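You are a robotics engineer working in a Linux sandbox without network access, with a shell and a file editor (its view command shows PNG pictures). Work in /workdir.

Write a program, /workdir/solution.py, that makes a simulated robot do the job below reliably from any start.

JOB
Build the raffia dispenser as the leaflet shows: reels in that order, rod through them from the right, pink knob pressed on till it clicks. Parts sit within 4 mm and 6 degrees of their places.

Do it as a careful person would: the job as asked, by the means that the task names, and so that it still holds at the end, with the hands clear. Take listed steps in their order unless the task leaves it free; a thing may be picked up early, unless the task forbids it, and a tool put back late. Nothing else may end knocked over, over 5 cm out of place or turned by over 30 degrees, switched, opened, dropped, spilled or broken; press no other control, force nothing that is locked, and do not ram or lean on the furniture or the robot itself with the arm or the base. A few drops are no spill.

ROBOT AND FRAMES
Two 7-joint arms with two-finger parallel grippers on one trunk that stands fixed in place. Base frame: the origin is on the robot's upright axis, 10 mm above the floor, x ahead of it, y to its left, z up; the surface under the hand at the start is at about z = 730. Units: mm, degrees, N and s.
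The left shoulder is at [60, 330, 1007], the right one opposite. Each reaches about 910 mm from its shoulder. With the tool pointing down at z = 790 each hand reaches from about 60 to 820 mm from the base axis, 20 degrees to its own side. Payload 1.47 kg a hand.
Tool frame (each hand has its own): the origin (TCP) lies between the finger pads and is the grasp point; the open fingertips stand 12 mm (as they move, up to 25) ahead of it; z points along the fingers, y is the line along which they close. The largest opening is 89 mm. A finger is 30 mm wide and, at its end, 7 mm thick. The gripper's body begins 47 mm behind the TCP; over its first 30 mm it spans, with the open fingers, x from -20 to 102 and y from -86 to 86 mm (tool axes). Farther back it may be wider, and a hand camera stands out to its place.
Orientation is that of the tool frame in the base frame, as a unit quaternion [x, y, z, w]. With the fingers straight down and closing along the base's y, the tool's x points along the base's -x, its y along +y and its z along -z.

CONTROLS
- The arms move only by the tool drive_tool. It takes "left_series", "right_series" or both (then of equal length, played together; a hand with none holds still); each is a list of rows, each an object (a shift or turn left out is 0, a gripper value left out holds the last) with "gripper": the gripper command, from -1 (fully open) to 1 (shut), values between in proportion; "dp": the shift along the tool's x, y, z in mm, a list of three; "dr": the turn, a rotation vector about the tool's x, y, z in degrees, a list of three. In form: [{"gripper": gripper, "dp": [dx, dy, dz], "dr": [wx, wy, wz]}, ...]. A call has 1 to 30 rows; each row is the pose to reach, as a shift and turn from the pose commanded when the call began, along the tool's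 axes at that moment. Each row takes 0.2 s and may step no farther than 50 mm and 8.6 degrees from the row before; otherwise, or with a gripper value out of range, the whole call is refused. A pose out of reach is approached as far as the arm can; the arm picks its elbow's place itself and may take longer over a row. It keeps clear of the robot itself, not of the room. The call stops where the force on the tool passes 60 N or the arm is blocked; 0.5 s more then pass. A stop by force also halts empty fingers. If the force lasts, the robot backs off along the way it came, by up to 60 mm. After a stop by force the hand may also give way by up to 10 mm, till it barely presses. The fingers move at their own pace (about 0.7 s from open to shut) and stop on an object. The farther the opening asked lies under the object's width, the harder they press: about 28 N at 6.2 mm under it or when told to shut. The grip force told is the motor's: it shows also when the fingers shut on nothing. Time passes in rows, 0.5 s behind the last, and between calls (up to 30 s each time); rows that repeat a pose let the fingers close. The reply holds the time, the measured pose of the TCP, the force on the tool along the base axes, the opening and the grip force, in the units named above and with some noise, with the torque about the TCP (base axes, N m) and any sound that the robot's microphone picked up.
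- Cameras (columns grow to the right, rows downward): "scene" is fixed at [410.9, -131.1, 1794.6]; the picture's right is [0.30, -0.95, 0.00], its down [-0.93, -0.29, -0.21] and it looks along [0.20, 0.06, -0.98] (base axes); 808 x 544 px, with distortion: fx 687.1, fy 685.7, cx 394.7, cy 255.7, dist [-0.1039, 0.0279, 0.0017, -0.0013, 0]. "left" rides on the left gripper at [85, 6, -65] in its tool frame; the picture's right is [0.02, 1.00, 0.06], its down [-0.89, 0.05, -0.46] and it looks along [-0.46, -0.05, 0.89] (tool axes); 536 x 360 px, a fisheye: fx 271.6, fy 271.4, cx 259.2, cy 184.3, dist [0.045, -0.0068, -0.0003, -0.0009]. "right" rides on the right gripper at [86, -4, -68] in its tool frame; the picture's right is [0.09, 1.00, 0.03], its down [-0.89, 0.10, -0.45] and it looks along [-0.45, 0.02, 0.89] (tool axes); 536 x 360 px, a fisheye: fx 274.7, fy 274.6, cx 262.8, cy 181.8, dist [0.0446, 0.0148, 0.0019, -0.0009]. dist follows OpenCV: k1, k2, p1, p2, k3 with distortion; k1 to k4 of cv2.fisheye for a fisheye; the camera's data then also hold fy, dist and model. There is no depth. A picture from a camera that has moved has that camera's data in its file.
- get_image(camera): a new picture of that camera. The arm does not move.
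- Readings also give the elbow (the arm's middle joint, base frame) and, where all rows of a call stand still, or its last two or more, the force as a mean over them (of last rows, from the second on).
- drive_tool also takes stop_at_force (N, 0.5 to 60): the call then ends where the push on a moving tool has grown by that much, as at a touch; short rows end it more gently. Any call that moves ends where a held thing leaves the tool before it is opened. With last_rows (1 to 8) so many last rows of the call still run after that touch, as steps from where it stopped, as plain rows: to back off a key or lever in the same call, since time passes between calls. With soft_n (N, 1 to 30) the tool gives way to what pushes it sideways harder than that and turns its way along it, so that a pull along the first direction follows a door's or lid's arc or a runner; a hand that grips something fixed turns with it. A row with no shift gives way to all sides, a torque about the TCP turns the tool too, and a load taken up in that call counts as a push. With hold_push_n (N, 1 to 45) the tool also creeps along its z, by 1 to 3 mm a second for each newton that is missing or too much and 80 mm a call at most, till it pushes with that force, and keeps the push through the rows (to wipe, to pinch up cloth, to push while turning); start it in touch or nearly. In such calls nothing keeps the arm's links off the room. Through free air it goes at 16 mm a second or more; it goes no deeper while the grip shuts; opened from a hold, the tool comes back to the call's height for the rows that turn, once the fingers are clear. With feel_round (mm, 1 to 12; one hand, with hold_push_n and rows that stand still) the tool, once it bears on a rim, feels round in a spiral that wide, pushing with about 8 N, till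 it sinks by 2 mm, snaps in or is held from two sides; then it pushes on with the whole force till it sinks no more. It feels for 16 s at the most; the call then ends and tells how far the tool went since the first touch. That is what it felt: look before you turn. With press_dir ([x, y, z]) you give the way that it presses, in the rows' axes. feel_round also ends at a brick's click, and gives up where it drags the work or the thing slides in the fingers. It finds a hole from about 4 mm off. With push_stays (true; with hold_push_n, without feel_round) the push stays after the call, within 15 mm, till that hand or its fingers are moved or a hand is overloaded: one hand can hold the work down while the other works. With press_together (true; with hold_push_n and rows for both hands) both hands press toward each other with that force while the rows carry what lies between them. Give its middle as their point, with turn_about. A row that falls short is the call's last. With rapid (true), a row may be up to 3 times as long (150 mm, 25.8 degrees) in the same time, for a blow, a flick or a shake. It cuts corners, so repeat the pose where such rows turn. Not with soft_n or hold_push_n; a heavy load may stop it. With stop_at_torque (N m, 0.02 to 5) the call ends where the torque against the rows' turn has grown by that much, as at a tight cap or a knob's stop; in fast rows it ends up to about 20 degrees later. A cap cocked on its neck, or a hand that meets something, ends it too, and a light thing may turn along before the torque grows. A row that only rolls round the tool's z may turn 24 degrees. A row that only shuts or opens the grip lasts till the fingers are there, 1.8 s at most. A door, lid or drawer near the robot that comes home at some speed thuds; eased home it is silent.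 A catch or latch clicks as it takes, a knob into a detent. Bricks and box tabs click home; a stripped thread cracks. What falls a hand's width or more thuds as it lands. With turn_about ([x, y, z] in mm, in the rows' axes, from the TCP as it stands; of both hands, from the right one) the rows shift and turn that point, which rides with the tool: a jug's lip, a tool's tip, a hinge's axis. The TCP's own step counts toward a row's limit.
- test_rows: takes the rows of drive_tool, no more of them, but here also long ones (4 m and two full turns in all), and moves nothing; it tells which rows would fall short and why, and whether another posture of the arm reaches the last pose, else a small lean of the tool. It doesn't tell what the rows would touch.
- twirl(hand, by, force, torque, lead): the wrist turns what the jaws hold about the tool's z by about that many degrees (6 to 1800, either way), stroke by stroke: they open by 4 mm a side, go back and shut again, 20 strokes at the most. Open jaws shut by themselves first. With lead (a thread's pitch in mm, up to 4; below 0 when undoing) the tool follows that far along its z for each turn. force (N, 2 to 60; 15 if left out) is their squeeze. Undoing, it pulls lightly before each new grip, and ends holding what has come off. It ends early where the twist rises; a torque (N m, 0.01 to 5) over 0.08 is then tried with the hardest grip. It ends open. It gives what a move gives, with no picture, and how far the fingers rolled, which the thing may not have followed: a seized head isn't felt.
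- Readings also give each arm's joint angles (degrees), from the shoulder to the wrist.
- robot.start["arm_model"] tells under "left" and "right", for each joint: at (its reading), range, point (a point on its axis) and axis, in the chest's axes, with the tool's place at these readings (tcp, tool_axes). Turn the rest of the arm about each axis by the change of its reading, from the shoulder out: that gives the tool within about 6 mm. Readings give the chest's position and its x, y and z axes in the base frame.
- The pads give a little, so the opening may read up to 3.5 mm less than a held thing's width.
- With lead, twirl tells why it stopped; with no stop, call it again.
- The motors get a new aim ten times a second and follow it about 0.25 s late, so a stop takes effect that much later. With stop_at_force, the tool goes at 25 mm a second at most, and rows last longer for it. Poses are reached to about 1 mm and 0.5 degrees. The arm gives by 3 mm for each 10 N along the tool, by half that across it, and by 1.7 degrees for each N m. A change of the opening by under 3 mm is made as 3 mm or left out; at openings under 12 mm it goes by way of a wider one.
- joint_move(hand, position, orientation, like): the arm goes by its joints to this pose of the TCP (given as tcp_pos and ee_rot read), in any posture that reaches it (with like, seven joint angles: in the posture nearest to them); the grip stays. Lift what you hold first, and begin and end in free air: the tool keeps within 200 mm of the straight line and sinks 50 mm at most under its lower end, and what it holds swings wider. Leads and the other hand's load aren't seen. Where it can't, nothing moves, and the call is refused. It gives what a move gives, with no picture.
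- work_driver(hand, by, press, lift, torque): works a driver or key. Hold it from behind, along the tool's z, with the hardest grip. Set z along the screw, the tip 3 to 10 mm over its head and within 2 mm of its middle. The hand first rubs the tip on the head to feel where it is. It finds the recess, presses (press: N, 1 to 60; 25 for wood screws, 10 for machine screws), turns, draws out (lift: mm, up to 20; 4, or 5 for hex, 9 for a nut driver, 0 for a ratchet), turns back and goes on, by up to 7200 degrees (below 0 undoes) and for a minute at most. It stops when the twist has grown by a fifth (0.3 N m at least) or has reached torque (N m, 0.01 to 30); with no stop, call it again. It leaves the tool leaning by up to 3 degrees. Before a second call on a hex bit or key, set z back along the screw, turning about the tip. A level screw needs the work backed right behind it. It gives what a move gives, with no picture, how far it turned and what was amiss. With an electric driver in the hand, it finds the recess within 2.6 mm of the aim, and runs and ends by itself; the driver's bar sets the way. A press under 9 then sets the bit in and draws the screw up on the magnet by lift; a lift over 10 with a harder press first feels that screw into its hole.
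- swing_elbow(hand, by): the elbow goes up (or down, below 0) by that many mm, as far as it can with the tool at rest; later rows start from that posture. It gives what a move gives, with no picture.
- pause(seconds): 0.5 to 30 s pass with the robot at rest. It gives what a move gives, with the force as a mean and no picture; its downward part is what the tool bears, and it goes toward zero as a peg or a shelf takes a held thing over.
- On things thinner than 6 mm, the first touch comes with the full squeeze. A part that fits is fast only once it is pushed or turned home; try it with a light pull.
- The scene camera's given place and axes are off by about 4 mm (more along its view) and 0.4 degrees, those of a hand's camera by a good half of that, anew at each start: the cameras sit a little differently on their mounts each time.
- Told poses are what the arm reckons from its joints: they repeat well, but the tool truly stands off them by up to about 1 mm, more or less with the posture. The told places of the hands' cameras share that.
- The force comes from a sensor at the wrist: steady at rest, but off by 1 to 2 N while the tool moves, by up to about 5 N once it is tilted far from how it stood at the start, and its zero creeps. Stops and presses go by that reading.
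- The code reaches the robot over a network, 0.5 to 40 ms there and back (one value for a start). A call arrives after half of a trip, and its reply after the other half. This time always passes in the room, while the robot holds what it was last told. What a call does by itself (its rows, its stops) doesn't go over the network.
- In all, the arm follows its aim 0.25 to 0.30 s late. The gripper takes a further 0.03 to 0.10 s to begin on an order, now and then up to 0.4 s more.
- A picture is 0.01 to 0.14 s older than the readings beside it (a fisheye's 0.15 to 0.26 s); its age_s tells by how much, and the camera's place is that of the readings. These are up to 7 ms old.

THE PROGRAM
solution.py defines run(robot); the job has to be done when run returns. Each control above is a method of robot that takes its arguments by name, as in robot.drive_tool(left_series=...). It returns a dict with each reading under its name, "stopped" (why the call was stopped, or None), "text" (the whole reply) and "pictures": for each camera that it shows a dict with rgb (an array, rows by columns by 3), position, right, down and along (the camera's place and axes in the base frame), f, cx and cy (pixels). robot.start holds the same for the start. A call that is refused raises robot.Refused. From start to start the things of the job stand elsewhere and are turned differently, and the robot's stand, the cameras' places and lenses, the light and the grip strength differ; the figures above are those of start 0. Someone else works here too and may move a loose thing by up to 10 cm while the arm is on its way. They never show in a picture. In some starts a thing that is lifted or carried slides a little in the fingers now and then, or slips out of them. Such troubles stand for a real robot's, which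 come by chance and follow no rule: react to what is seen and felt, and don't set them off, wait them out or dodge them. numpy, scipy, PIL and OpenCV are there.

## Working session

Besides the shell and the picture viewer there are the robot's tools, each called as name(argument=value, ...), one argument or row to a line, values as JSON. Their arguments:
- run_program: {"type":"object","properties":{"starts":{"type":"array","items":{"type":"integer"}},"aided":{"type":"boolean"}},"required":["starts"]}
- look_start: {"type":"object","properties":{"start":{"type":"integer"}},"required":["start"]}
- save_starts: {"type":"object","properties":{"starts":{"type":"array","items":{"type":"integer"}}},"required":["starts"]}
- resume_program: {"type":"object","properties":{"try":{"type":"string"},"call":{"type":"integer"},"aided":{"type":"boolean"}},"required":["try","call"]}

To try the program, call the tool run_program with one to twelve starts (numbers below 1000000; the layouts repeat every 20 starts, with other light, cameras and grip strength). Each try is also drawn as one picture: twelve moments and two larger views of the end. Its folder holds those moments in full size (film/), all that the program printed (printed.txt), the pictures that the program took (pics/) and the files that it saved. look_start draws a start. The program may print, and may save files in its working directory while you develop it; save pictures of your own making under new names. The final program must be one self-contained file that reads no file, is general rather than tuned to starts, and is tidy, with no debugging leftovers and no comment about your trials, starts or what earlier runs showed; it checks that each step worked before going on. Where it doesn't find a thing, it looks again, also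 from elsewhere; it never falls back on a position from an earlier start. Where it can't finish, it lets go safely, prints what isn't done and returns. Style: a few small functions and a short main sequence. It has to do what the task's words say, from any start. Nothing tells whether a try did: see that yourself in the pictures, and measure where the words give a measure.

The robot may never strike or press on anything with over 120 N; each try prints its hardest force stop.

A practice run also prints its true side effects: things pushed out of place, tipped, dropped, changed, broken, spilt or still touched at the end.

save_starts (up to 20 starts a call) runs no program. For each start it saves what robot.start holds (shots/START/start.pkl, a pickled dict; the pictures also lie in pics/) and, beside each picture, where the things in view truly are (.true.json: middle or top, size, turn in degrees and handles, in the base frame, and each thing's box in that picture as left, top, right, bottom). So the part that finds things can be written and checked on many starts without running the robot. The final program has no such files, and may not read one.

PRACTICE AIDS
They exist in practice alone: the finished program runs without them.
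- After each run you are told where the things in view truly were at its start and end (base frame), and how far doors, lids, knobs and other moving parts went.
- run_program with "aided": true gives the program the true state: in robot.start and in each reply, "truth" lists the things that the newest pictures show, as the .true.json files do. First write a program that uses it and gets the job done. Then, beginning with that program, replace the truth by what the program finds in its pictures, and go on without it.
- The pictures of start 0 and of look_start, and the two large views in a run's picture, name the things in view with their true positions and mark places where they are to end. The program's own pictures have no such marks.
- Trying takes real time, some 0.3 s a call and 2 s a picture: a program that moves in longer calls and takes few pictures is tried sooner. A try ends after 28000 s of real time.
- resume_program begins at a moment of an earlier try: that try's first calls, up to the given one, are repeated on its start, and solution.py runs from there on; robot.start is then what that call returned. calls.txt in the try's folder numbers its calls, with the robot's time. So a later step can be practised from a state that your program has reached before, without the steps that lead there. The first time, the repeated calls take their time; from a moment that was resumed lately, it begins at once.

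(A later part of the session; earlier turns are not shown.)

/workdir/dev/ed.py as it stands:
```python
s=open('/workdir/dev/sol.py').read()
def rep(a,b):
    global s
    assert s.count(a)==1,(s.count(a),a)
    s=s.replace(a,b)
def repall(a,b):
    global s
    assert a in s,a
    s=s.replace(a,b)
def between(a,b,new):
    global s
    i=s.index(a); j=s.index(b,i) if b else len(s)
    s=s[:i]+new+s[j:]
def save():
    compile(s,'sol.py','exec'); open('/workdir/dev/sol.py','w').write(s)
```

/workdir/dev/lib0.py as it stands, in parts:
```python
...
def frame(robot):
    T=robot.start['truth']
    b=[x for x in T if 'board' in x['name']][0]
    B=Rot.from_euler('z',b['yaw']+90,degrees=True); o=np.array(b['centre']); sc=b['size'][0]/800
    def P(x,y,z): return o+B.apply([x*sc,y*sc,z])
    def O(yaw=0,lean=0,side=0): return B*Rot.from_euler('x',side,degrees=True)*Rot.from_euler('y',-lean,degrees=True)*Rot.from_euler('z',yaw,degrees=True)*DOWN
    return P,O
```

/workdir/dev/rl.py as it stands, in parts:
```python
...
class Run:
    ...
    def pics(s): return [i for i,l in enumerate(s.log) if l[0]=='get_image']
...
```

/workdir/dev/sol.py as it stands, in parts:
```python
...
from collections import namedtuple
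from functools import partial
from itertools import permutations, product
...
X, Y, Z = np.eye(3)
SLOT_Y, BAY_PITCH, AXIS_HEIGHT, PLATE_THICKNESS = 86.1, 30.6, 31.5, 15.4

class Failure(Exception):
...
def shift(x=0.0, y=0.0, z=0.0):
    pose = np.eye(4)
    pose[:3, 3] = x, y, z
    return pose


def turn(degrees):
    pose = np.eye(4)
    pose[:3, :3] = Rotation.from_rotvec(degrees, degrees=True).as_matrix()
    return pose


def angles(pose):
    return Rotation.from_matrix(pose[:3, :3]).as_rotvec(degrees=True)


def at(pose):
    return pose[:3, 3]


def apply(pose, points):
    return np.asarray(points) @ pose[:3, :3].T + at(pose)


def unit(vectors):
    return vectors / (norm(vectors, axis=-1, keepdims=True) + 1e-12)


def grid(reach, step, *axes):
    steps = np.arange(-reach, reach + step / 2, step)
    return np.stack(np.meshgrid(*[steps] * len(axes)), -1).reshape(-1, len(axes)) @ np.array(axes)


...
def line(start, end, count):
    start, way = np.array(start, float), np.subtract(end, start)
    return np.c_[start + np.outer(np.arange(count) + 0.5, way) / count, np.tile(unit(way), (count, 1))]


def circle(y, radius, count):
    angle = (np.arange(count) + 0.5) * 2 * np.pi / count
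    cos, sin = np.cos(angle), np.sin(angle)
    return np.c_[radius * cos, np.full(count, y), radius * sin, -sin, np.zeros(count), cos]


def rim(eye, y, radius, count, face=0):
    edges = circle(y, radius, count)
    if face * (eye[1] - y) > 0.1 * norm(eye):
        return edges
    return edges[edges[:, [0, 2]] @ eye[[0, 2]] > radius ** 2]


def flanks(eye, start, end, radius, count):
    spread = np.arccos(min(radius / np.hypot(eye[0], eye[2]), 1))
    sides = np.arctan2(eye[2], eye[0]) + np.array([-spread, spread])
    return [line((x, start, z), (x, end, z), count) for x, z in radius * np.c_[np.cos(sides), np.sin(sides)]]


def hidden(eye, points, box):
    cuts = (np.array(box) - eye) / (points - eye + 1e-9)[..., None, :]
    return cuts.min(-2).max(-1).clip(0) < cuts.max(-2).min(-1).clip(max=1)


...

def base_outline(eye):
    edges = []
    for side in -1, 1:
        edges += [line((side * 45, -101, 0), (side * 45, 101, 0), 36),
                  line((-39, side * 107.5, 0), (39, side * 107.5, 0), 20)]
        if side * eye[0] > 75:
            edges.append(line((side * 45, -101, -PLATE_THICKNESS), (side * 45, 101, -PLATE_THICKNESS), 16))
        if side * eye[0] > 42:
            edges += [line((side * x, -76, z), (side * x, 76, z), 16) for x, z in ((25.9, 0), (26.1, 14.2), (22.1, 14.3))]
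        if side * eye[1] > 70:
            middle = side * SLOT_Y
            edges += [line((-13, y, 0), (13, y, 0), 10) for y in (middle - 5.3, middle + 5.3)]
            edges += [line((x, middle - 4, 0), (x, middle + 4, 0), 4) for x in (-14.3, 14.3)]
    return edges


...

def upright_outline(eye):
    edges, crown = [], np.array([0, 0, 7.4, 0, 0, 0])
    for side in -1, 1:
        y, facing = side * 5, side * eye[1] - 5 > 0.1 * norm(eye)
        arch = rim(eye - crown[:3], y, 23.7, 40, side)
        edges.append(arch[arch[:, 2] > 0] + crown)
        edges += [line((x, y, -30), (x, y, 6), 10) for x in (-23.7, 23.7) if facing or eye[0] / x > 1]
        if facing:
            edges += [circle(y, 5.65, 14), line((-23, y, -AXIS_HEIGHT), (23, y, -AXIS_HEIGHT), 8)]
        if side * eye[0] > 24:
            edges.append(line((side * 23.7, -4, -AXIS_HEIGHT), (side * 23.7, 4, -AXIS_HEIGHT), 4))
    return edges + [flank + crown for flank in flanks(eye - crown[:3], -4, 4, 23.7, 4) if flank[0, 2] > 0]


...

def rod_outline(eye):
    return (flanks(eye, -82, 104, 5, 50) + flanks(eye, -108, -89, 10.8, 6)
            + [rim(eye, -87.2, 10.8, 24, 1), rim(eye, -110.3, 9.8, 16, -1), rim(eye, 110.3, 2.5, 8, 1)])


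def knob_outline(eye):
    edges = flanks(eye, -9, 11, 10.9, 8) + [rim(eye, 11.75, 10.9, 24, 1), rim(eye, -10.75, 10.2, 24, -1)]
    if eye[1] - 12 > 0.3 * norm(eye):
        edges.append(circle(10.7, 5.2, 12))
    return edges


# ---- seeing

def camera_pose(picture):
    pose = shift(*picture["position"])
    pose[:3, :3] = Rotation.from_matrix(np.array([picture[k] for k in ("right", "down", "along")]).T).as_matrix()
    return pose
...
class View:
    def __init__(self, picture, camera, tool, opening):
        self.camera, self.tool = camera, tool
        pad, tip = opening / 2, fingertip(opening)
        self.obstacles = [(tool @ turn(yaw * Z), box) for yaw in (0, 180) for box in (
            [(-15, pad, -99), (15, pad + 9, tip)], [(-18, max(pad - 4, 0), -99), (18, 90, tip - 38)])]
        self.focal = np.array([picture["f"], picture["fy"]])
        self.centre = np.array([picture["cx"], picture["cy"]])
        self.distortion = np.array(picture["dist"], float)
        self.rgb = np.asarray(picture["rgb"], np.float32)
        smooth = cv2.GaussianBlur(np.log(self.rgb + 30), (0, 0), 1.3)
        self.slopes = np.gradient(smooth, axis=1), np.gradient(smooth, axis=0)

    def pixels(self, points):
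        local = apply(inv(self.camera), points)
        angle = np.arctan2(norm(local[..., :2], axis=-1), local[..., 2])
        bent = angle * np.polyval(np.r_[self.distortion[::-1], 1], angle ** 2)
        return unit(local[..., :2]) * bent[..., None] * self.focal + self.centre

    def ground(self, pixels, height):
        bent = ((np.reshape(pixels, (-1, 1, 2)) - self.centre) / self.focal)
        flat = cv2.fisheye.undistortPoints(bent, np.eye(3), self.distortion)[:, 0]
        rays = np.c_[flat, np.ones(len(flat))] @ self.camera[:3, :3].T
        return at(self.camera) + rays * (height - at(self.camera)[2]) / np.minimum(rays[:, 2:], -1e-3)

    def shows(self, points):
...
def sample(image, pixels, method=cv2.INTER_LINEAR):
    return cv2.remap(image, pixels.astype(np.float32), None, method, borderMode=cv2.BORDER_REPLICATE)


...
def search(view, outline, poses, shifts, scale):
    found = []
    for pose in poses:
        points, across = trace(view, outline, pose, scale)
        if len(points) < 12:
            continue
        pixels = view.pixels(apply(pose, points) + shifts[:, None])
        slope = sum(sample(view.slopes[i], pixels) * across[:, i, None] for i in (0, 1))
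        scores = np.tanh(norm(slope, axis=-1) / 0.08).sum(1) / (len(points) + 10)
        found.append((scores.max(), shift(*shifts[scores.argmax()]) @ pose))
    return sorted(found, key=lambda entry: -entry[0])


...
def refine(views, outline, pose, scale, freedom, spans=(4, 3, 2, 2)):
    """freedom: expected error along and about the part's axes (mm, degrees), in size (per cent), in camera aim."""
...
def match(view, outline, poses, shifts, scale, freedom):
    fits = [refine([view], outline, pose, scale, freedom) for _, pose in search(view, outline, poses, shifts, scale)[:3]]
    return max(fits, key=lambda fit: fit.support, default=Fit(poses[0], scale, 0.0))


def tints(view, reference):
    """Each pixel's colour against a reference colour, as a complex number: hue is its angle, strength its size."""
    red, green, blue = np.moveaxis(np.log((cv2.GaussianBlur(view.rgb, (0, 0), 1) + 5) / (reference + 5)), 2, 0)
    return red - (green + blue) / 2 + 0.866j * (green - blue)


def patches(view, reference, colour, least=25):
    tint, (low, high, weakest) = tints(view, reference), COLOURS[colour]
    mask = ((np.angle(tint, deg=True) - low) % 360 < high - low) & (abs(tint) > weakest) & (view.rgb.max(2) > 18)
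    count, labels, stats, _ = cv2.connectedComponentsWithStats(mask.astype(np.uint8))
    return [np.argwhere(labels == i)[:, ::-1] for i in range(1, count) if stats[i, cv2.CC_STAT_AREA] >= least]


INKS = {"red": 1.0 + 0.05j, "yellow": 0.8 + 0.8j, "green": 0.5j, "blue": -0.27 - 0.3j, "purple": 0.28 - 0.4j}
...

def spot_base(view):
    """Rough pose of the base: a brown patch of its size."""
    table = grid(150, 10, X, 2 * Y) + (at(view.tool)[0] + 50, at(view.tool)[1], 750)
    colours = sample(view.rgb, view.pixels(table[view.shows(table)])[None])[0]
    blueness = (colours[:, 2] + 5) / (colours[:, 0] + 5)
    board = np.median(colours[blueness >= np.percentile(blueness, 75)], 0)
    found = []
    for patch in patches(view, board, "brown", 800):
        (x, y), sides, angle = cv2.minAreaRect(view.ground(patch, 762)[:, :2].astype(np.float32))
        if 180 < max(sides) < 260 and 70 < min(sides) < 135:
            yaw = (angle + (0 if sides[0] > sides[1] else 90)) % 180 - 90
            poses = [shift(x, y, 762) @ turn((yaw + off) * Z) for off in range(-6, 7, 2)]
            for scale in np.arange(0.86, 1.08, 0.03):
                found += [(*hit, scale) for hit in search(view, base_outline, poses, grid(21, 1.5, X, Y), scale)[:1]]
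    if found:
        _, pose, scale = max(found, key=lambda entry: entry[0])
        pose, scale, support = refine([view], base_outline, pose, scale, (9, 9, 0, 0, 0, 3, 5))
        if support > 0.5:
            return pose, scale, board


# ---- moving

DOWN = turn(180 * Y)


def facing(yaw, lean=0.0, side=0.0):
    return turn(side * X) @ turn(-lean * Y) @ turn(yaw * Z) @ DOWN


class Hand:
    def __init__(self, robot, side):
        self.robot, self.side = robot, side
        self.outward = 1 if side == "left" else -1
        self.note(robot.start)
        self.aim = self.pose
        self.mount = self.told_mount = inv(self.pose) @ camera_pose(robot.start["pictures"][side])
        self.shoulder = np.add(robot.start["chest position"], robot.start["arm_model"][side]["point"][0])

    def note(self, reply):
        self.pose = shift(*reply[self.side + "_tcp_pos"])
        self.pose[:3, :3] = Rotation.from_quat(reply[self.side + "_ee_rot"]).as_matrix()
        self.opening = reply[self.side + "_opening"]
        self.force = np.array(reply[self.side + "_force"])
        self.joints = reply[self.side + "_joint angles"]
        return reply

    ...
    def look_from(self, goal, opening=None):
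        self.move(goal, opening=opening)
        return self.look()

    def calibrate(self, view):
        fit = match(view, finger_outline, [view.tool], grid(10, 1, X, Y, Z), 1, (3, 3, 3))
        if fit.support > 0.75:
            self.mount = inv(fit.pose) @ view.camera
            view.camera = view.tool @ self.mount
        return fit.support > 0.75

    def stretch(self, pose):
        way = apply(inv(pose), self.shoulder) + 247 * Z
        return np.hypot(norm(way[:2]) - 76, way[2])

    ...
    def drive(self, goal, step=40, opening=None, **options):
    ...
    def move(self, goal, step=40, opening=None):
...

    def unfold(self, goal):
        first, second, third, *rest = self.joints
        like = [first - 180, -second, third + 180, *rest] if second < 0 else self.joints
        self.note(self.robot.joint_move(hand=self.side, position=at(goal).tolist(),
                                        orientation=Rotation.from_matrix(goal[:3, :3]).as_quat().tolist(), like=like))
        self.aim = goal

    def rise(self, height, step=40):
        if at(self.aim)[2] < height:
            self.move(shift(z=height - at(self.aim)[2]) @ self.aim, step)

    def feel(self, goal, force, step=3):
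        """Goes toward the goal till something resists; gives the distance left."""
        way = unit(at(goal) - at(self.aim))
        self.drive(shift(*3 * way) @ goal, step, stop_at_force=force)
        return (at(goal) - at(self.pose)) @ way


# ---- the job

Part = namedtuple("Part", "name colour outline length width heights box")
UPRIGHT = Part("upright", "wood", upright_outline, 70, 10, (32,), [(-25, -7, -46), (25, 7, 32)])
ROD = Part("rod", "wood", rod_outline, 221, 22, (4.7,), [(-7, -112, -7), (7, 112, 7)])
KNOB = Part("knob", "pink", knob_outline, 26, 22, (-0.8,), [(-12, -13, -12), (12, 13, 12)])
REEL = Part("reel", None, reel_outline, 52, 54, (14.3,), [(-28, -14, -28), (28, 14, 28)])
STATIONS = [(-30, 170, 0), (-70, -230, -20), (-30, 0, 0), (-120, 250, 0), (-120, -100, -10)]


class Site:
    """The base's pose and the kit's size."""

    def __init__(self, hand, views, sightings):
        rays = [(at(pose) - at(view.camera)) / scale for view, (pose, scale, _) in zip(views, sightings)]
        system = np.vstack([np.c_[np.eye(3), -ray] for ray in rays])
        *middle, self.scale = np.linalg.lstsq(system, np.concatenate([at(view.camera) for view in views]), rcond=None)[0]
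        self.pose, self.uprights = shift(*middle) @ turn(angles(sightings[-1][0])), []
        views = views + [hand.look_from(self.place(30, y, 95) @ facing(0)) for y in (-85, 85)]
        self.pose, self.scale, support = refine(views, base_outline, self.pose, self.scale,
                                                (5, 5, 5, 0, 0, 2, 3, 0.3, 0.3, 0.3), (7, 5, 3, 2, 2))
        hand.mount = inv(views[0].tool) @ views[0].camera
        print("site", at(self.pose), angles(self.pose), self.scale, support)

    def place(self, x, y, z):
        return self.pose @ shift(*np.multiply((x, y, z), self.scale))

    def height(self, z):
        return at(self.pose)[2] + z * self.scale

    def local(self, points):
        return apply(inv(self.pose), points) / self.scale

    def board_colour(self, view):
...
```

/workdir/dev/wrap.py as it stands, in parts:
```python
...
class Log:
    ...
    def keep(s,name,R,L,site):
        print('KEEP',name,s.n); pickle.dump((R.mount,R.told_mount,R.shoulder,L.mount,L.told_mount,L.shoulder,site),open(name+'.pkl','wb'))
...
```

View /workdir/dev/a.png

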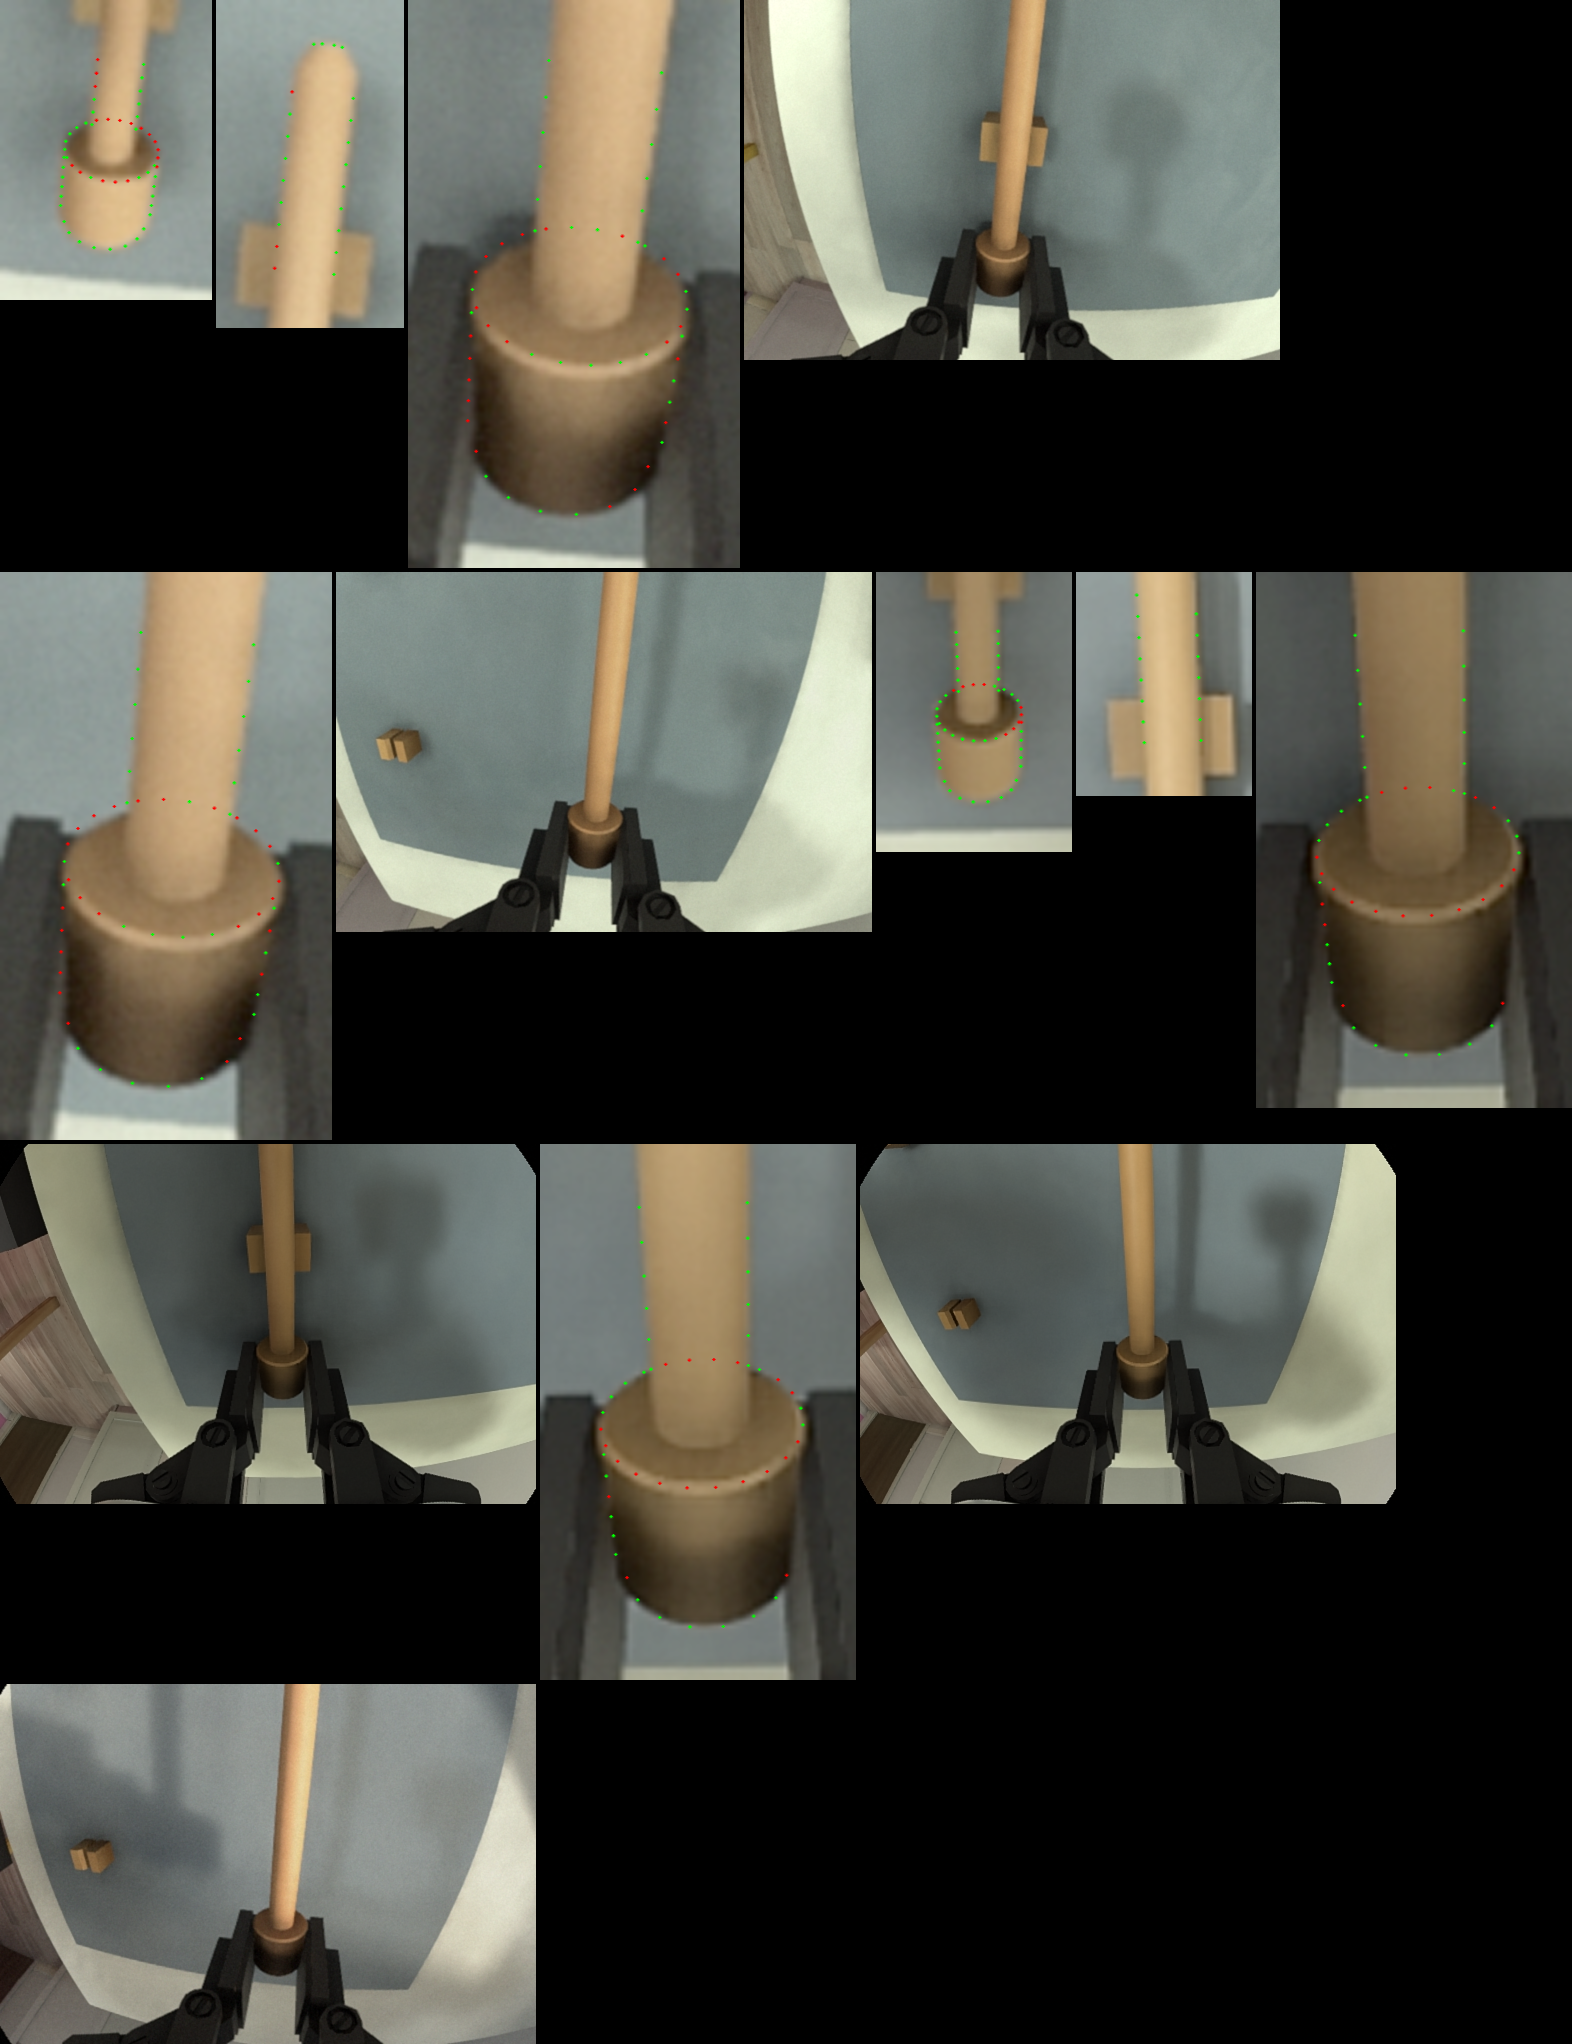

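```bash
cd /workdir/dev && cp sol.py sol_v2.py && python3 - <<'E'
from ed import *
between("def base_outline","def upright_outline",'''def plate_outline(eye):
    edges = []
    for side in -1, 1:
        z = -PLATE_THICKNESS * (side * eye[0] > 45)
        edges.append(line((side * 45, -101, z), (side * 45, 101, z), 36))
        z = -PLATE_THICKNESS * (side * eye[1] > 107.5)
        edges += [line((x * 23, side * 107.5, z), (x * 39, side * 107.5, z), 8) for x in (-1, 1)]
    return edges


def base_outline(fitted, eye):
    edges = plate_outline(eye)
    for side in -1, 1:
        if side * eye[0] > 42:
            edges += [line((side * x, -76, z), (side * x, 76, z), 12) for x, z in ((25.9, 0), (26.1, 14.2), (22.1, 14.3))]
        if side * eye[1] > 70:
            middle = side * SLOT_Y
            edges += [line((-13, y, 0), (13, y, 0), 10) for y in (middle - 5.3, middle + 5.3)]
            edges += [line((x, middle - 4, 0), (x, middle + 4, 0), 4) for x in (-14.3, 14.3)]
    edges = np.vstack(edges)
    for part in fitted:
        place = np.array([0, part.y, AXIS_HEIGHT])
        edges = edges[~hidden(eye - place, edges[:, :3] - place, part.box)]
        if part.name == "upright":
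            edges = np.vstack([edges, np.vstack(upright_outline(eye - place)) + [*place, 0, 0, 0]])
    return [edges]


''')
between("def rod_outline","# ---- seeing",'''def rod_outline(eye):
    collar = rim(eye, -87.4, 10.7, 24, 1)
    return (flanks(eye, -82, 104, 5.1, 50) + flanks(eye, -108, -89, 10.8, 6)
            + [collar[~hidden(eye, collar[:, :3], [(-6, -87, -6), (6, 110, 6)])],
               rim(eye, -110.3, 9.8, 16, -1), rim(eye, 110.3, 2.5, 8, 1)])


def knob_outline(eye):
    cap = circle(-11.2, 9.6, 28)
    edges = flanks(eye, -8, 11, 10.9, 8) + [rim(eye, 12, 10.9, 28, 1)]
    edges.append(cap[(cap[:, [0, 2]] @ eye[[0, 2]] > 0) == (eye[1] > -11)])
    if eye[1] - 12 > 0.3 * norm(eye):
        edges.append(circle(10.7, 5.2, 12))
    return edges


''')
rep('''        self.rgb = np.asarray(picture["rgb"], np.float32)
        smooth = cv2.GaussianBlur(np.log(self.rgb + 30), (0, 0), 1.3)
        self.slopes = np.gradient(smooth, axis=1), np.gradient(smooth, axis=0)
''','''        self.rgb = np.asarray(picture["rgb"], np.float32)

    def silhouette(self, patch):
        """The same view with nothing in it but the patch."""
        twin = copy(self)
        twin.rgb = np.zeros_like(self.rgb)
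        twin.rgb[patch[:, 1], patch[:, 0]] = 30
        twin.rgb = cv2.GaussianBlur(twin.rgb, (0, 0), 1)
        return twin
''')
rep('''    found = []
    for pose in poses:
        points, across = trace''','''    found, slopes = [], np.gradient(cv2.GaussianBlur(np.log(view.rgb + 30), (0, 0), 1.3), axis=(1, 0))
    for pose in poses:
        points, across = trace''')
rep("view.slopes[i]","slopes[i]")
rep("from functools","from copy import copy\nfrom functools")
between("def spot_base","# ---- moving",'''def board_colour(view):
    """The bluest of what lies under the hand: the board, which serves as the reference for all colours."""
    table = grid(150, 10, X, 2 * Y) + (at(view.tool)[0] + 50, at(view.tool)[1], BENCH)
    colours = sample(view.rgb, view.pixels(table[view.shows(table)])[None])[0]
    blueness = (colours[:, 2] + 5) / (colours[:, 0] + 5)
    return np.median(colours[blueness >= np.percentile(blueness, 75)], 0)


def footprint(view, patch, height):
    """The patch as a rectangle at that height: its pose, with y along it, its length and its width."""
    (x, y), sides, angle = cv2.minAreaRect(view.ground(patch, height)[:, :2].astype(np.float32))
    yaw = (angle + (0 if sides[0] > sides[1] else 90)) % 180 - 90
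    return shift(x, y, height) @ turn(yaw * Z), max(sides), min(sides)


def spot_base(view, height=BENCH, scales=(0.87, 0.91, 0.95, 0.99, 1.03), fitted=()):
    """The best fit of the base to any brown patch of about its size, or None."""
    fits, freedom = [], (9, 9, 0, 0, 0, 3, 5 * (len(scales) > 1))
    for patch in patches(view, board_colour(view), "brown", 800):
        pose, length, width = footprint(view, patch, height)
        if 170 < length < 310 and 70 < width < 160:
            poses, shape = [pose @ turn(yaw * Z) for yaw in range(-12, 13, 3)], view.silhouette(patch)
            for scale in scales:
                rough = match(shape, plate_outline, poses, grid(30, 2.5, X, Y), scale, freedom)
                fits.append(refine([view], partial(base_outline, fitted), rough.pose, rough.scale, freedom))
    return max((fit for fit in fits if fit.support > 0.55), key=lambda fit: fit.support, default=None)


''')
rep("SLOT_Y, BAY_PITCH,","BENCH = 762\nSLOT_Y, BAY_PITCH,")
between("    def unfold","    def rise",'''    def unfold(self, goal):
        self.note(self.robot.joint_move(hand=self.side, position=at(goal).tolist(), like=POSTURES[self.side],
                                        orientation=Rotation.from_matrix(goal[:3, :3]).as_quat().tolist()))
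        self.aim = goal

''')
rep("DOWN = turn(180 * Y)\n",'DOWN = turn(180 * Y)\nPOSTURES = {"left": [45, -40, -35, 130, -25, 90, -135], "right": [-60, 40, 90, 115, -50, 70, -135]}\n')
rep('''        self.joints = reply[self.side + "_joint angles"]
''','''        self.snapped |= any(sound in reply["text"].partition("heard")[2] for sound in ("snap", "click"))
''')
rep("        self.robot, self.side = robot, side\n","        self.robot, self.side, self.snapped = robot, side, False\n")
between("    def feel",None,'''    def feel(self, goal, force, step=3):
        """Goes toward the goal and a little past it, till something keeps resisting; gives the distance left."""
        way = unit(at(goal) - at(self.aim))
        while True:
            before = (at(goal) - at(self.pose)) @ way
            stopped = self.drive(shift(*2 * way) @ goal, step, stop_at_force=force)["stopped"]
            short = (at(goal) - at(self.pose)) @ way
            if not stopped or short < 1.5 or before - short < 1 or self.snapped:
                return short

    def easiest(self, options, poses):
        """The first option that does not overstretch the arm in any of its poses, else the one that does least."""
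        return min(options, key=lambda option: max(625, *[self.stretch(shift(z=60) @ pose) for pose in poses(option)]))


# ---- the job

Part = namedtuple("Part", "name colour y outline length width rest box aside slide")
UPRIGHT = Part("upright", "wood", SLOT_Y, upright_outline, 70, 10, 32, [(-25, -7, -46), (25, 7, 32)],
               (0, -45, 60), (1.5, 0.3, 4, 0.3, 1.5, 0.3))
REEL = Part("reel", None, 0, reel_outline, 52, 54, 14.3, [(-28, -14, -28), (28, 14, 28)],
            (0, -25, 65), (0.3, 1.5, 4, 2, 0, 0.3))
ROD = Part("rod", "wood", -4, rod_outline, 221, 22, 4.7, [(-11, -112, -11), (11, 112, 11)],
           (0, 95, 100), (0.3, 2, 4, 3, 0, 0.5))
KNOB = Part("knob", "pink", 104.6, knob_outline, 26, 22, -0.4, [(-12, -13, -12), (12, 13, 12)],
            (0, 35, 70), (0.3, 0.7, 4, 0.5, 0, 0.3))
STATIONS = {"upright": (10, 100, 0), "reel": (-30, 170, 0), "rod": (-70, -230, -20), "knob": (-125, 110, 60)}


class Site:
    """The base's pose, the kit's size and the parts fitted so far."""

    def __init__(self, pose, scale):
        self.pose, self.scale, self.fitted = pose, scale, []

    def place(self, x, y, z):
        return self.pose @ shift(*np.multiply((x, y, z), self.scale))

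    def seat(self, part):
        return self.place(0, part.y, AXIS_HEIGHT) @ turn(180 * Z * (part.name == "knob"))

    def height(self, z):
        return at(self.pose)[2] + z * self.scale

    def local(self, points):
        return apply(inv(self.pose), points) / self.scale

    def board_colour(self, view):
        points = apply(self.place(-40, 0, -PLATE_THICKNESS), grid(130, 5, X, 2.9 * Y))
        return np.median(sample(view.rgb, view.pixels(points[view.shows(points)])[None])[0], 0)

    def follow(self, view, height=0.0):
        """Updates the base's pose; tells whether it still stood where it was."""
        fit = refine([view], partial(base_outline, self.fitted), self.pose, self.scale, (1, 1, height, 0, 0, 0.3))
        print("follow", at(inv(self.pose) @ fit.pose), angles(inv(self.pose) @ fit.pose)[2].round(2), round(fit.support, 2))
        if fit.support > 0.55:
            self.pose = fit.pose
        return fit.support > 0.55


def survey(hand, rough):
    """Measures the base from several sides, which also gives the kit's size and the camera's aim."""
    hand.unfold(rough @ shift(0, 0, 230) @ facing(0, 15))
    views = [hand.look(), hand.look_from(rough @ shift(10, 0, 110) @ facing(0))]
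    fits = [spot_base(view) for view in views]
    if None in fits:
        raise Failure("the base is not where it seemed to be")
    system = np.vstack([np.c_[np.eye(3), (at(view.camera) - at(fit.pose)) / fit.scale] for view, fit in zip(views, fits)])
    *middle, scale = np.linalg.lstsq(system, np.concatenate([at(view.camera) for view in views]), rcond=None)[0]
    pose = shift(*middle) @ turn(angles(fits[-1].pose))
    views += [hand.look_from(pose @ shift(30, y, 92) @ facing(0)) for y in (-82, 82)]
    fit = refine(views, partial(base_outline, ()), pose, scale, (5, 5, 5, 0, 0, 2, 3, 0.3, 0.3, 0.3), (7, 5, 3, 2, 2))
    print("site", at(fit.pose), angles(fit.pose), fit.scale, fit.support)
    if fit.support < 0.65:
        raise Failure("the views of the base do not agree")
    hand.mount = inv(views[0].tool) @ views[0].camera
    return Site(fit.pose, fit.scale)


def colour_rows(view, site):
    """Each way to read five reels in a row behind the board, from left to right, with its misfit."""
    board = site.board_colour(view)
    tint = tints(view, board)
    greens, blues = ([patch.mean(0) for patch in patches(view, board, colour, 12)] for colour in ("green", "blue"))
    for green, blue, order in product(greens, blues, permutations(INKS)):
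        pitch = (blue - green) / (order.index("blue") - order.index("green"))
        spots = np.round(green + np.outer(np.arange(5) - order.index("green"), pitch))
        if 6 < norm(pitch) < 40 and (spots >= 0).all() and (spots < tint.shape[::-1]).all():
            ahead, left, _ = site.local(view.ground(spots, site.height(0))).T
            if ahead.min() > 115 and left[0] > left[-1]:
                columns, rows = spots.astype(int).T
                yield abs(tint[rows, columns] - [INKS[name] for name in order]).mean(), order


def read_leaflet(hand, site):
    for y in -40, 60, -140:
        readings = sorted(colour_rows(hand.look_from(site.place(0, y, 200) @ facing(0, 20)), site))
        print("leaflet", [(round(float(m), 2), "".join(c[0] for c in o)) for m, o in readings[:6]])
        if readings and readings[0][0] < 0.3:
            return readings[0][1]
    raise Failure("the order of the reels could not be read from the leaflet")


def spot(view, site, part):
    fits = []
    for patch in patches(view, site.board_colour(view), part.colour):
        pose, length, _ = footprint(view, patch, site.height(part.rest))
        ahead, left, _ = site.local(at(pose))
        if not 0.55 < length / part.length < 1.7 or ahead > 125 or abs(ahead) < 55 and abs(left) < 125:
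            continue
        poses = [shift(*at(pose)) @ turn(angles(site.pose))]
        fits.append(match(view, part.outline, poses, grid(24, 1.5, X, Y), site.scale, (3, 3, 0.5, 0, 0, 3)))
        print("  spot", part.name, site.local(at(fits[-1].pose)), round(fits[-1].support, 2), round(length))
    least = 0.65 if part.colour == "wood" else 0.35
    return sorted([fit.pose for fit in fits if fit.support > least], key=lambda pose: norm(site.local(at(pose))))


def grips(site, part):
    """Poses of the tool in the part's frame, the most upright first."""
    s = site.scale
    if part.name == "upright":
        return [shift(z=15 * s) @ facing(0, lean) @ shift(z=-15) for lean in range(0, 33, 4)]
    if part.name == "reel":
        return [shift(y=-1.5) @ facing(-90, tilt / 2, tilt) @ shift(z=-11) for tilt in range(0, 22, 3)]
    if part.name == "rod":
        return [shift(y=-87.4 * s - 17) @ facing(-90, lean) @ shift(z=-13) for lean in range(0, 21, 4)]
    return [shift(y=12 * s - 20) @ facing(90) @ shift(z=-20.5)]


def find(hand, site, part):
    for x, y, yaw in [STATIONS[part.name]] * 2:
        hand.rise(site.height(130))
        view = hand.look_from(site.place(x, y, 190) @ facing(yaw), 89)
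        for pose in spot(view, site, part)[:2]:
            grip = hand.easiest(grips(site, part), lambda grip: [pose @ grip, site.seat(part) @ grip])
            close = hand.look_from(pose @ shift(*part.aside) @ grip, part.width + 24)
            fit = match(close, part.outline, [pose], grid(12, 1, X, Y), site.scale, (3, 3, 0.5, 0, 0, 3))
            print("close", part.name, site.local(at(fit.pose)), angles(inv(site.pose) @ fit.pose), round(fit.support, 2))
            if fit.support > (0.65 if part.colour == "wood" else 0.4):
                return fit.pose, grip
    raise Failure("the %s %s is nowhere to be seen" % (part.colour, part.name))


class Load:
    """A part in the fingers. grip is the tool's pose in the part's frame."""

    def __init__(self, hand, site, part):
        self.hand, self.site, self.part = hand, site, part
        pose, self.grip = find(hand, site, part)
        self.home = inv(site.pose) @ pose
        hand.move(shift(z=45) @ pose @ self.grip)
        hand.move(shift(z=12) @ pose @ self.grip, 15)
        hand.drive(pose @ self.grip, 4, stop_at_force=8)
        hand.grip(0)
        if abs(hand.opening - part.width * site.scale) > 3.5:
            raise Failure("the fingers missed the " + part.name)
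        view = hand.look()
        fit = refine([view], part.outline, view.tool @ inv(self.grip), site.scale, part.slide)
        self.seen = inv(view.tool) @ fit.pose
        print("gripped", part.name, at(self.grip @ self.seen), angles(self.grip @ self.seen), round(fit.support, 2))
        hand.rise(at(hand.aim)[2] + 18, 6)

    def goal(self):
        return self.site.seat(self.part) @ self.grip

    def look(self):
        """A picture, from which any slide of the part in the fingers is taken into account."""
        view = self.hand.look()
        pose, part = view.tool @ self.seen, self.part
        fit = refine([view], part.outline, pose, self.site.scale, part.slide)
        slid = match(view, part.outline, [pose], grid(6, 0.5, Z, view.tool[:3, 0] / 3) - 4 * Z, self.site.scale, part.slide)
        for f in fit, slid:
            print("held", part.name, at(inv(pose) @ f.pose), angles(inv(pose) @ f.pose), round(f.support, 2))
        slide = inv(pose) @ (slid if slid.support > fit.support + 0.05 else fit).pose
        if norm(apply(slide, part.box) - part.box, axis=1).max() > 2:
            self.seen, self.grip = self.seen @ slide, inv(slide) @ self.grip
        view.obstacles.append((view.tool @ self.seen, np.multiply(part.box, self.site.scale)))
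        return view

    def insert(self, way, clear, depth, force, nudges, slack=2.5):
        """Feeds the part home from clear mm away. Where it catches, it backs out and tries a little to the side."""
        way, nudges = (np.array(vectors) @ self.site.pose[:3, :3].T for vectors in (way, nudges))
        for nudge in nudges:
            self.hand.move(shift(*(nudge - clear * way)) @ self.goal(), 8)
            short = self.hand.feel(shift(*nudge) @ self.goal(), force)
            print("insert", self.part.name, nudge, round(short, 1))
            if short > slack:
                self.look()
                short = (at(self.goal()) - at(self.hand.pose)) @ way
            if short <= slack or self.hand.snapped:
                return
            clear = max(depth, short) + 4
            self.hand.move(shift(*(short - clear) * way) @ self.hand.aim, 5)
        raise Failure("the %s does not go home" % self.part.name)

    def release(self):
        self.hand.grip(self.part.width + 14)
        self.hand.rise(self.site.height(130))


def check_seated(view, site, part):
    seat = site.seat(part)
    fit = refine([view], part.outline, seat, site.scale, (2, 2, 1, 1, 0, 1))
    print("check", part.name, at(inv(seat) @ fit.pose), angles(inv(seat) @ fit.pose), round(fit.support, 2))


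def set_down(hand, site, part):
    """Stands an upright in its slot or a reel in its bay."""
    load = Load(hand, site, part)
    over = 88 if part.name == "upright" else 78
    hand.rise(at(load.goal())[2] + over, 20)
    hand.move(shift(z=over) @ load.goal(), 25)
    if part.name == "upright":
        hand.move(shift(z=50) @ load.goal(), 25)
    site.follow(load.look())
    if part.name == "upright":
        load.insert(-Z, 40, 13, 10, [0 * Y, -1.2 * Y, 1.2 * Y, 2 * X, -2 * X, -2.2 * Y, 2.2 * Y, 4 * X, -4 * X], 4)
    else:
        load.insert(-Z, 64, 17, 7, np.outer([0, -1.5, 1.5, -3, 3], Y), 4)
    load.release()
    check_seated(hand.look(), site, part)


def thread_rod(hand, site):
    load = Load(hand, site, ROD)
    hand.rise(at(load.goal())[2] + 10, 10)
    clear = 204 * site.scale
    hand.move(site.seat(ROD) @ shift(0, -clear - 12, 10) @ load.grip, 20)
    load.look()
    load.insert(Y, clear, 0, 4, [0 * Z, 3 * Z, -3 * Z, 6 * Z, 3 * X, -3 * X, -6 * Z])
    site.follow(load.look())
    load.release()
    check_seated(hand.look(), site, ROD)


def squeeze(hands, homes, along, step):
    """Moves the hands a step toward each other, and steers both so that the rod between them stays in its place."""
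    drift, goals = (at(hands[0].pose) - homes[0]) @ along, []
    for hand, home in zip(hands, homes):
        miss = home - at(hand.pose)
        goals.append(shift(*(0.6 * miss - (0.6 * (miss @ along + drift) + hand.outward * step) * along)) @ hand.aim)
    reply = hands[0].robot.drive_tool(**{hand.side + "_series": hand.rows(goal, 50) for hand, goal in zip(hands, goals)})
    for hand, goal in zip(hands, goals):
        hand.note(reply)
        hand.aim = hand.pose if reply["stopped"] else goal
    print("press", np.array([hand.force @ along for hand in hands]), *[at(hand.pose) - home for hand, home in zip(hands, homes)])


def press_together(hands, along, force):
    """Presses till the knob snaps on or the force is reached, and eases off again."""
    homes = [at(hand.pose) for hand in hands]

    def push():
        return max(hand.force @ along * hand.outward for hand in hands)

    for _ in range(40):
        if not hands[1].snapped and push() < force:
            squeeze(hands, homes, along, 1)
    for _ in range(20):
        if push() > 2.5:
            squeeze(hands, homes, along, -min(3, push() / 3))


def press_knob(right, left, site):
    right.move(site.place(0, -240, 140) @ facing(-90), opening=0)
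    own = copy(site)
    load = Load(left, own, KNOB)
    roll = left.easiest([turn(lean * Y) for lean in range(0, 31, 5)], lambda roll: [site.seat(KNOB) @ roll @ load.grip])
    load.grip, load.seen = roll @ load.grip, load.seen @ inv(roll)
    along = site.pose[:3, 1]
    left.rise(site.height(130))
    left.move(shift(*(80 * Z + 60 * along)) @ load.goal(), 25)
    left.move(shift(*(60 * Z - 10 * along)) @ load.goal(), 25)
    own.follow(load.look(), 1)
    left.move(shift(*(60 * Z + 24 * along)) @ load.goal(), 25)
    head = site.seat(ROD) @ shift(y=-111 * site.scale - 15)
    back = right.easiest([head @ facing(-90, lean) @ shift(z=-15) for lean in range(0, 31, 5)], lambda pose: [pose])
    right.move(shift(*(80 * Z - 12 * along)) @ back)
    right.move(shift(*-12 * along) @ back, 15)
    print("head", right.feel(back, 2, 2))
    left.snapped = False
    load.insert(-Y, 24, 16, 3, [0 * Z, 2.5 * Z, -2.5 * Z, 2.5 * X, -2.5 * X, 5 * Z], 5)
    press_together((right, left), along, 10)
    left.grip(36)
    left.move(shift(*26 * along) @ left.aim, 10)
    if not left.snapped:
        pusher = left.aim @ shift(z=6)
        left.move(pusher, opening=0)
        left.grip(0)
        print("pusher", left.feel(shift(*-14 * along) @ pusher, 3, 2))
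        press_together((right, left), along, 48)
    for hand in right, left:
        hand.move(shift(*10 * hand.outward * along) @ hand.aim, 10)
        hand.rise(site.height(130))
    left.move(site.place(-100, 400, 220) @ facing(200))
    if not left.snapped:
        raise Failure("the knob did not click")


def run(robot):
    right, left = Hand(robot, "right"), Hand(robot, "left")
    first = right.view(robot.start["pictures"]["right"])
    print("calibrated", right.calibrate(first), left.calibrate(left.view(robot.start["pictures"]["left"])))
    rough = spot_base(first).pose
    left.unfold(shift(320, at(rough)[1] + 600, 1060) @ facing(30))
    site = survey(right, rough)
    order = read_leaflet(right, site)
    reels = [REEL._replace(colour=colour, y=(2 - bay) * BAY_PITCH) for bay, colour in enumerate(order)]
    for part in [UPRIGHT._replace(y=-SLOT_Y), UPRIGHT] + reels:
        set_down(right, site, part)
        site.fitted.append(part)
    robot.keep("reels", right, left, site)
    thread_rod(right, site)
    site.fitted.append(ROD)
    robot.keep("rod", right, left, site)
    press_knob(right, left, site)
    return right, left, site
''')
save()
E
cat > t2.py <<'E'
from rl import *
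import time,json
for s in range(20):
    st=pickle.load(open(f'/workdir/shots/{s}/start.pkl','rb')); out=[]
    for side in 'right','left':
        h=Hand(types.SimpleNamespace(start=st),side); v=h.view(st['pictures'][side]); h.calibrate(v); t=time.time(); f=spot_base(v)
        b=[x for x in json.load(open(f'/workdir/shots/{s}/pics/000_right.true.json')) if x['name']=='dispenser base'][0]
        out+=[f and ((at(f.pose)-b['centre'])[:2],round((angles(f.pose)[2]-b['yaw'])%180-90,1).item(),round(f.support,2).item()),round(time.time()-t,1)]
    print(s,*out)
for k in 0,1,10,14,3,4:
    r=Run(10,k); v=[r.view(i) for i in r.pics()[:4]]; fits=[spot_base(w) for w in v[:2]]
    system = np.vstack([np.c_[np.eye(3), (at(view.camera) - at(fit.pose)) / fit.scale] for view, fit in zip(v, fits)])
    *middle, scale = np.linalg.lstsq(system, np.concatenate([at(view.camera) for view in v[:2]]), rcond=None)[0]
    pose = shift(*middle) @ turn(angles(fits[-1].pose))
    fit = refine(v, partial(base_outline, ()), pose, scale, (5, 5, 5, 0, 0, 2, 3, 0.3, 0.3, 0.3), (7, 5, 3, 2, 2))
    T={t['name']:t for t in r.log[0][2]['truth']}
    print(k,np.array([f.support for f in fits]),round(scale,3),round(fit.scale,4),round(T['raffia dispenser project board']['size'][0]/840,4),at(fit.pose),fit.support)
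E
python3 t2.py
```

```text
Traceback (most recent call last):
  File "/workdir/dev/t2.py", line 7, in <module>
    b=[x for x in json.load(open(f'/workdir/shots/{s}/pics/000_right.true.json')) if x['name']=='dispenser base'][0]
                                                                                     ~^^^^^^^^
TypeError: string indices must be integers, not 'str'
```

```bash
cd /workdir/dev && head -c 200 ../shots/0/pics/000_right.true.json; grep -A6 "def truth" cam.py; sed -i "s|b=\[x for x in json.*|b=truth(s)['dispenser base']|; s|^import time,json|import time,json; from cam import truth|" t2.py && python3 t2.py
```

```text
{"time_s": 0.0, "things": [{"name": "dispenser upright", "centre": [727.0, 13.0, 778.0], "size": [45.0, 9.0, 71.0], "yaw": 176.0, "tilt": 0, "foot_top_z": [743.0, 814.0]}, {"name": "dispenser upright"def truth(s):
    T={}
    for c in ['scene','left','right']:
        for x in json.load(open(f'/workdir/shots/{s}/pics/000_{c}.true.json'))['things']:
            T[(x['name'],tuple(x.get('centre',[0])))]=x
    return list(T.values())Traceback (most recent call last):
  File "/workdir/dev/t2.py", line 7, in <module>
    b=truth(s)['dispenser base']
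      ~~~~~~~~^^^^^^^^^^^^^^^^^^
TypeError: list indices must be integers or slices, not str
```

```bash
cd /workdir/dev && sed -i "s|b=truth(s)\['dispenser base'\]|b=[x for x in truth(s) if x['name']=='dispenser base'][0]|" t2.py && python3 t2.py; wc -l sol.py
```

```text
0 (array([-303.57, -217.3 ]), -0.0, 0.64) 1.1 (array([-6.99,  8.41]), -0.6, 0.75) 0.5
1 (array([-1.44, -0.55]), -0.3, 0.68) 0.5 (array([-3.81, -0.49]), -0.3, 0.73) 0.6
2 (array([-1.32, -0.04]), -0.4, 0.88) 1.5 (array([-1.05,  3.52]), -0.3, 0.8) 1.1
3 (array([-2.43, -0.19]), 0.3, 0.86) 0.6 (array([-1.87,  5.95]), 0.1, 0.78) 0.6
4 (array([ 1.46, -0.4 ]), -0.1, 0.74) 0.6 (array([-0.73, -3.53]), -0.3, 0.83) 0.8
5 (array([ 0.74, -0.89]), -0.1, 0.81) 1.2 (array([ 0.98, -4.35]), -0.4, 0.82) 0.6
6 (array([-3.06, -1.16]), 0.5, 0.89) 1.3 (array([-0.52,  2.47]), 0.4, 0.81) 0.6
7 (array([-4.53, -0.53]), 0.2, 0.89) 0.6 (array([-2.52,  5.02]), 0.2, 0.79) 1.0
8 (array([ 2.73, -0.29]), 0.3, 0.87) 1.2 (array([ 2.16, -1.87]), 0.3, 0.81) 0.6
9 (array([-2.07,  0.45]), 0.3, 0.79) 0.6 (array([-9.58,  4.23]), -1.4, 0.7) 1.2
10 (array([ 2.59, -3.31]), 0.3, 0.77) 1.1 (array([ 0.65, -3.52]), 0.1, 0.79) 1.1
11 (array([-3.09, -3.26]), 0.3, 0.87) 2.1 (array([-1.33,  8.4 ]), 0.2, 0.87) 1.0
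12 (array([8.77, 3.16]), -0.1, 0.81) 0.6 (array([ 6.16, -7.84]), -0.3, 0.88) 0.6
13 (array([-3.78,  1.07]), -0.3, 0.84) 1.3 (array([-1.96, 10.5 ]), -0.2, 0.8) 0.5
14 (array([   2.76, -562.45]), -89.4, 0.92) 0.8 (array([ 0.91, -5.68]), 0.5, 0.82) 0.6
15 (array([-3.07, -1.53]), 0.5, 0.89) 1.1 (array([-0.66,  5.09]), 0.6, 0.79) 0.6
16 (array([ 1.45, -1.07]), -0.1, 0.97) 0.4 (array([-2.66,  9.11]), -0.1, 0.83) 0.5
17 (array([-1.84,  0.99]), 0.2, 0.74) 0.6 (array([-2.83,  7.01]), -0.5, 0.74) 1.2
18 (array([ 6.36, -0.51]), 0.2, 0.94) 1.1 (array([  3.36, -10.64]), 0.2, 0.82) 1.2
19 (array([ 7.96, -1.24]), -0.5, 0.84) 1.2 (array([ 13.1 , -14.61]), -0.3, 0.72) 0.5
0 [0.93 0.92] 0.945 0.9469 0.9476 [ 670.7  -172.89  753.22] 0.8376623376623377
1 [0.93 0.96] 0.986 0.9874 0.9893 [ 652.39 -198.04  762.05] 0.8944805194805194
10 [1.   0.88] 0.931 0.9328 0.9345 [ 430.22 -180.97  770.5 ] 0.9243986254295533
14 [0.95 0.89] 0.953 0.9583 0.9583 [ 435.65 -122.66  765.69] 0.8597972972972973
752 sol.pyTraceback (most recent call last):
  File "/workdir/dev/t2.py", line 12, in <module>
    system = np.vstack([np.c_[np.eye(3), (at(view.camera) - at(fit.pose)) / fit.scale] for view, fit in zip(v, fits)])
                                                               ^^^^^^^^
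AttributeError: 'NoneType' object has no attribute 'pose'
```

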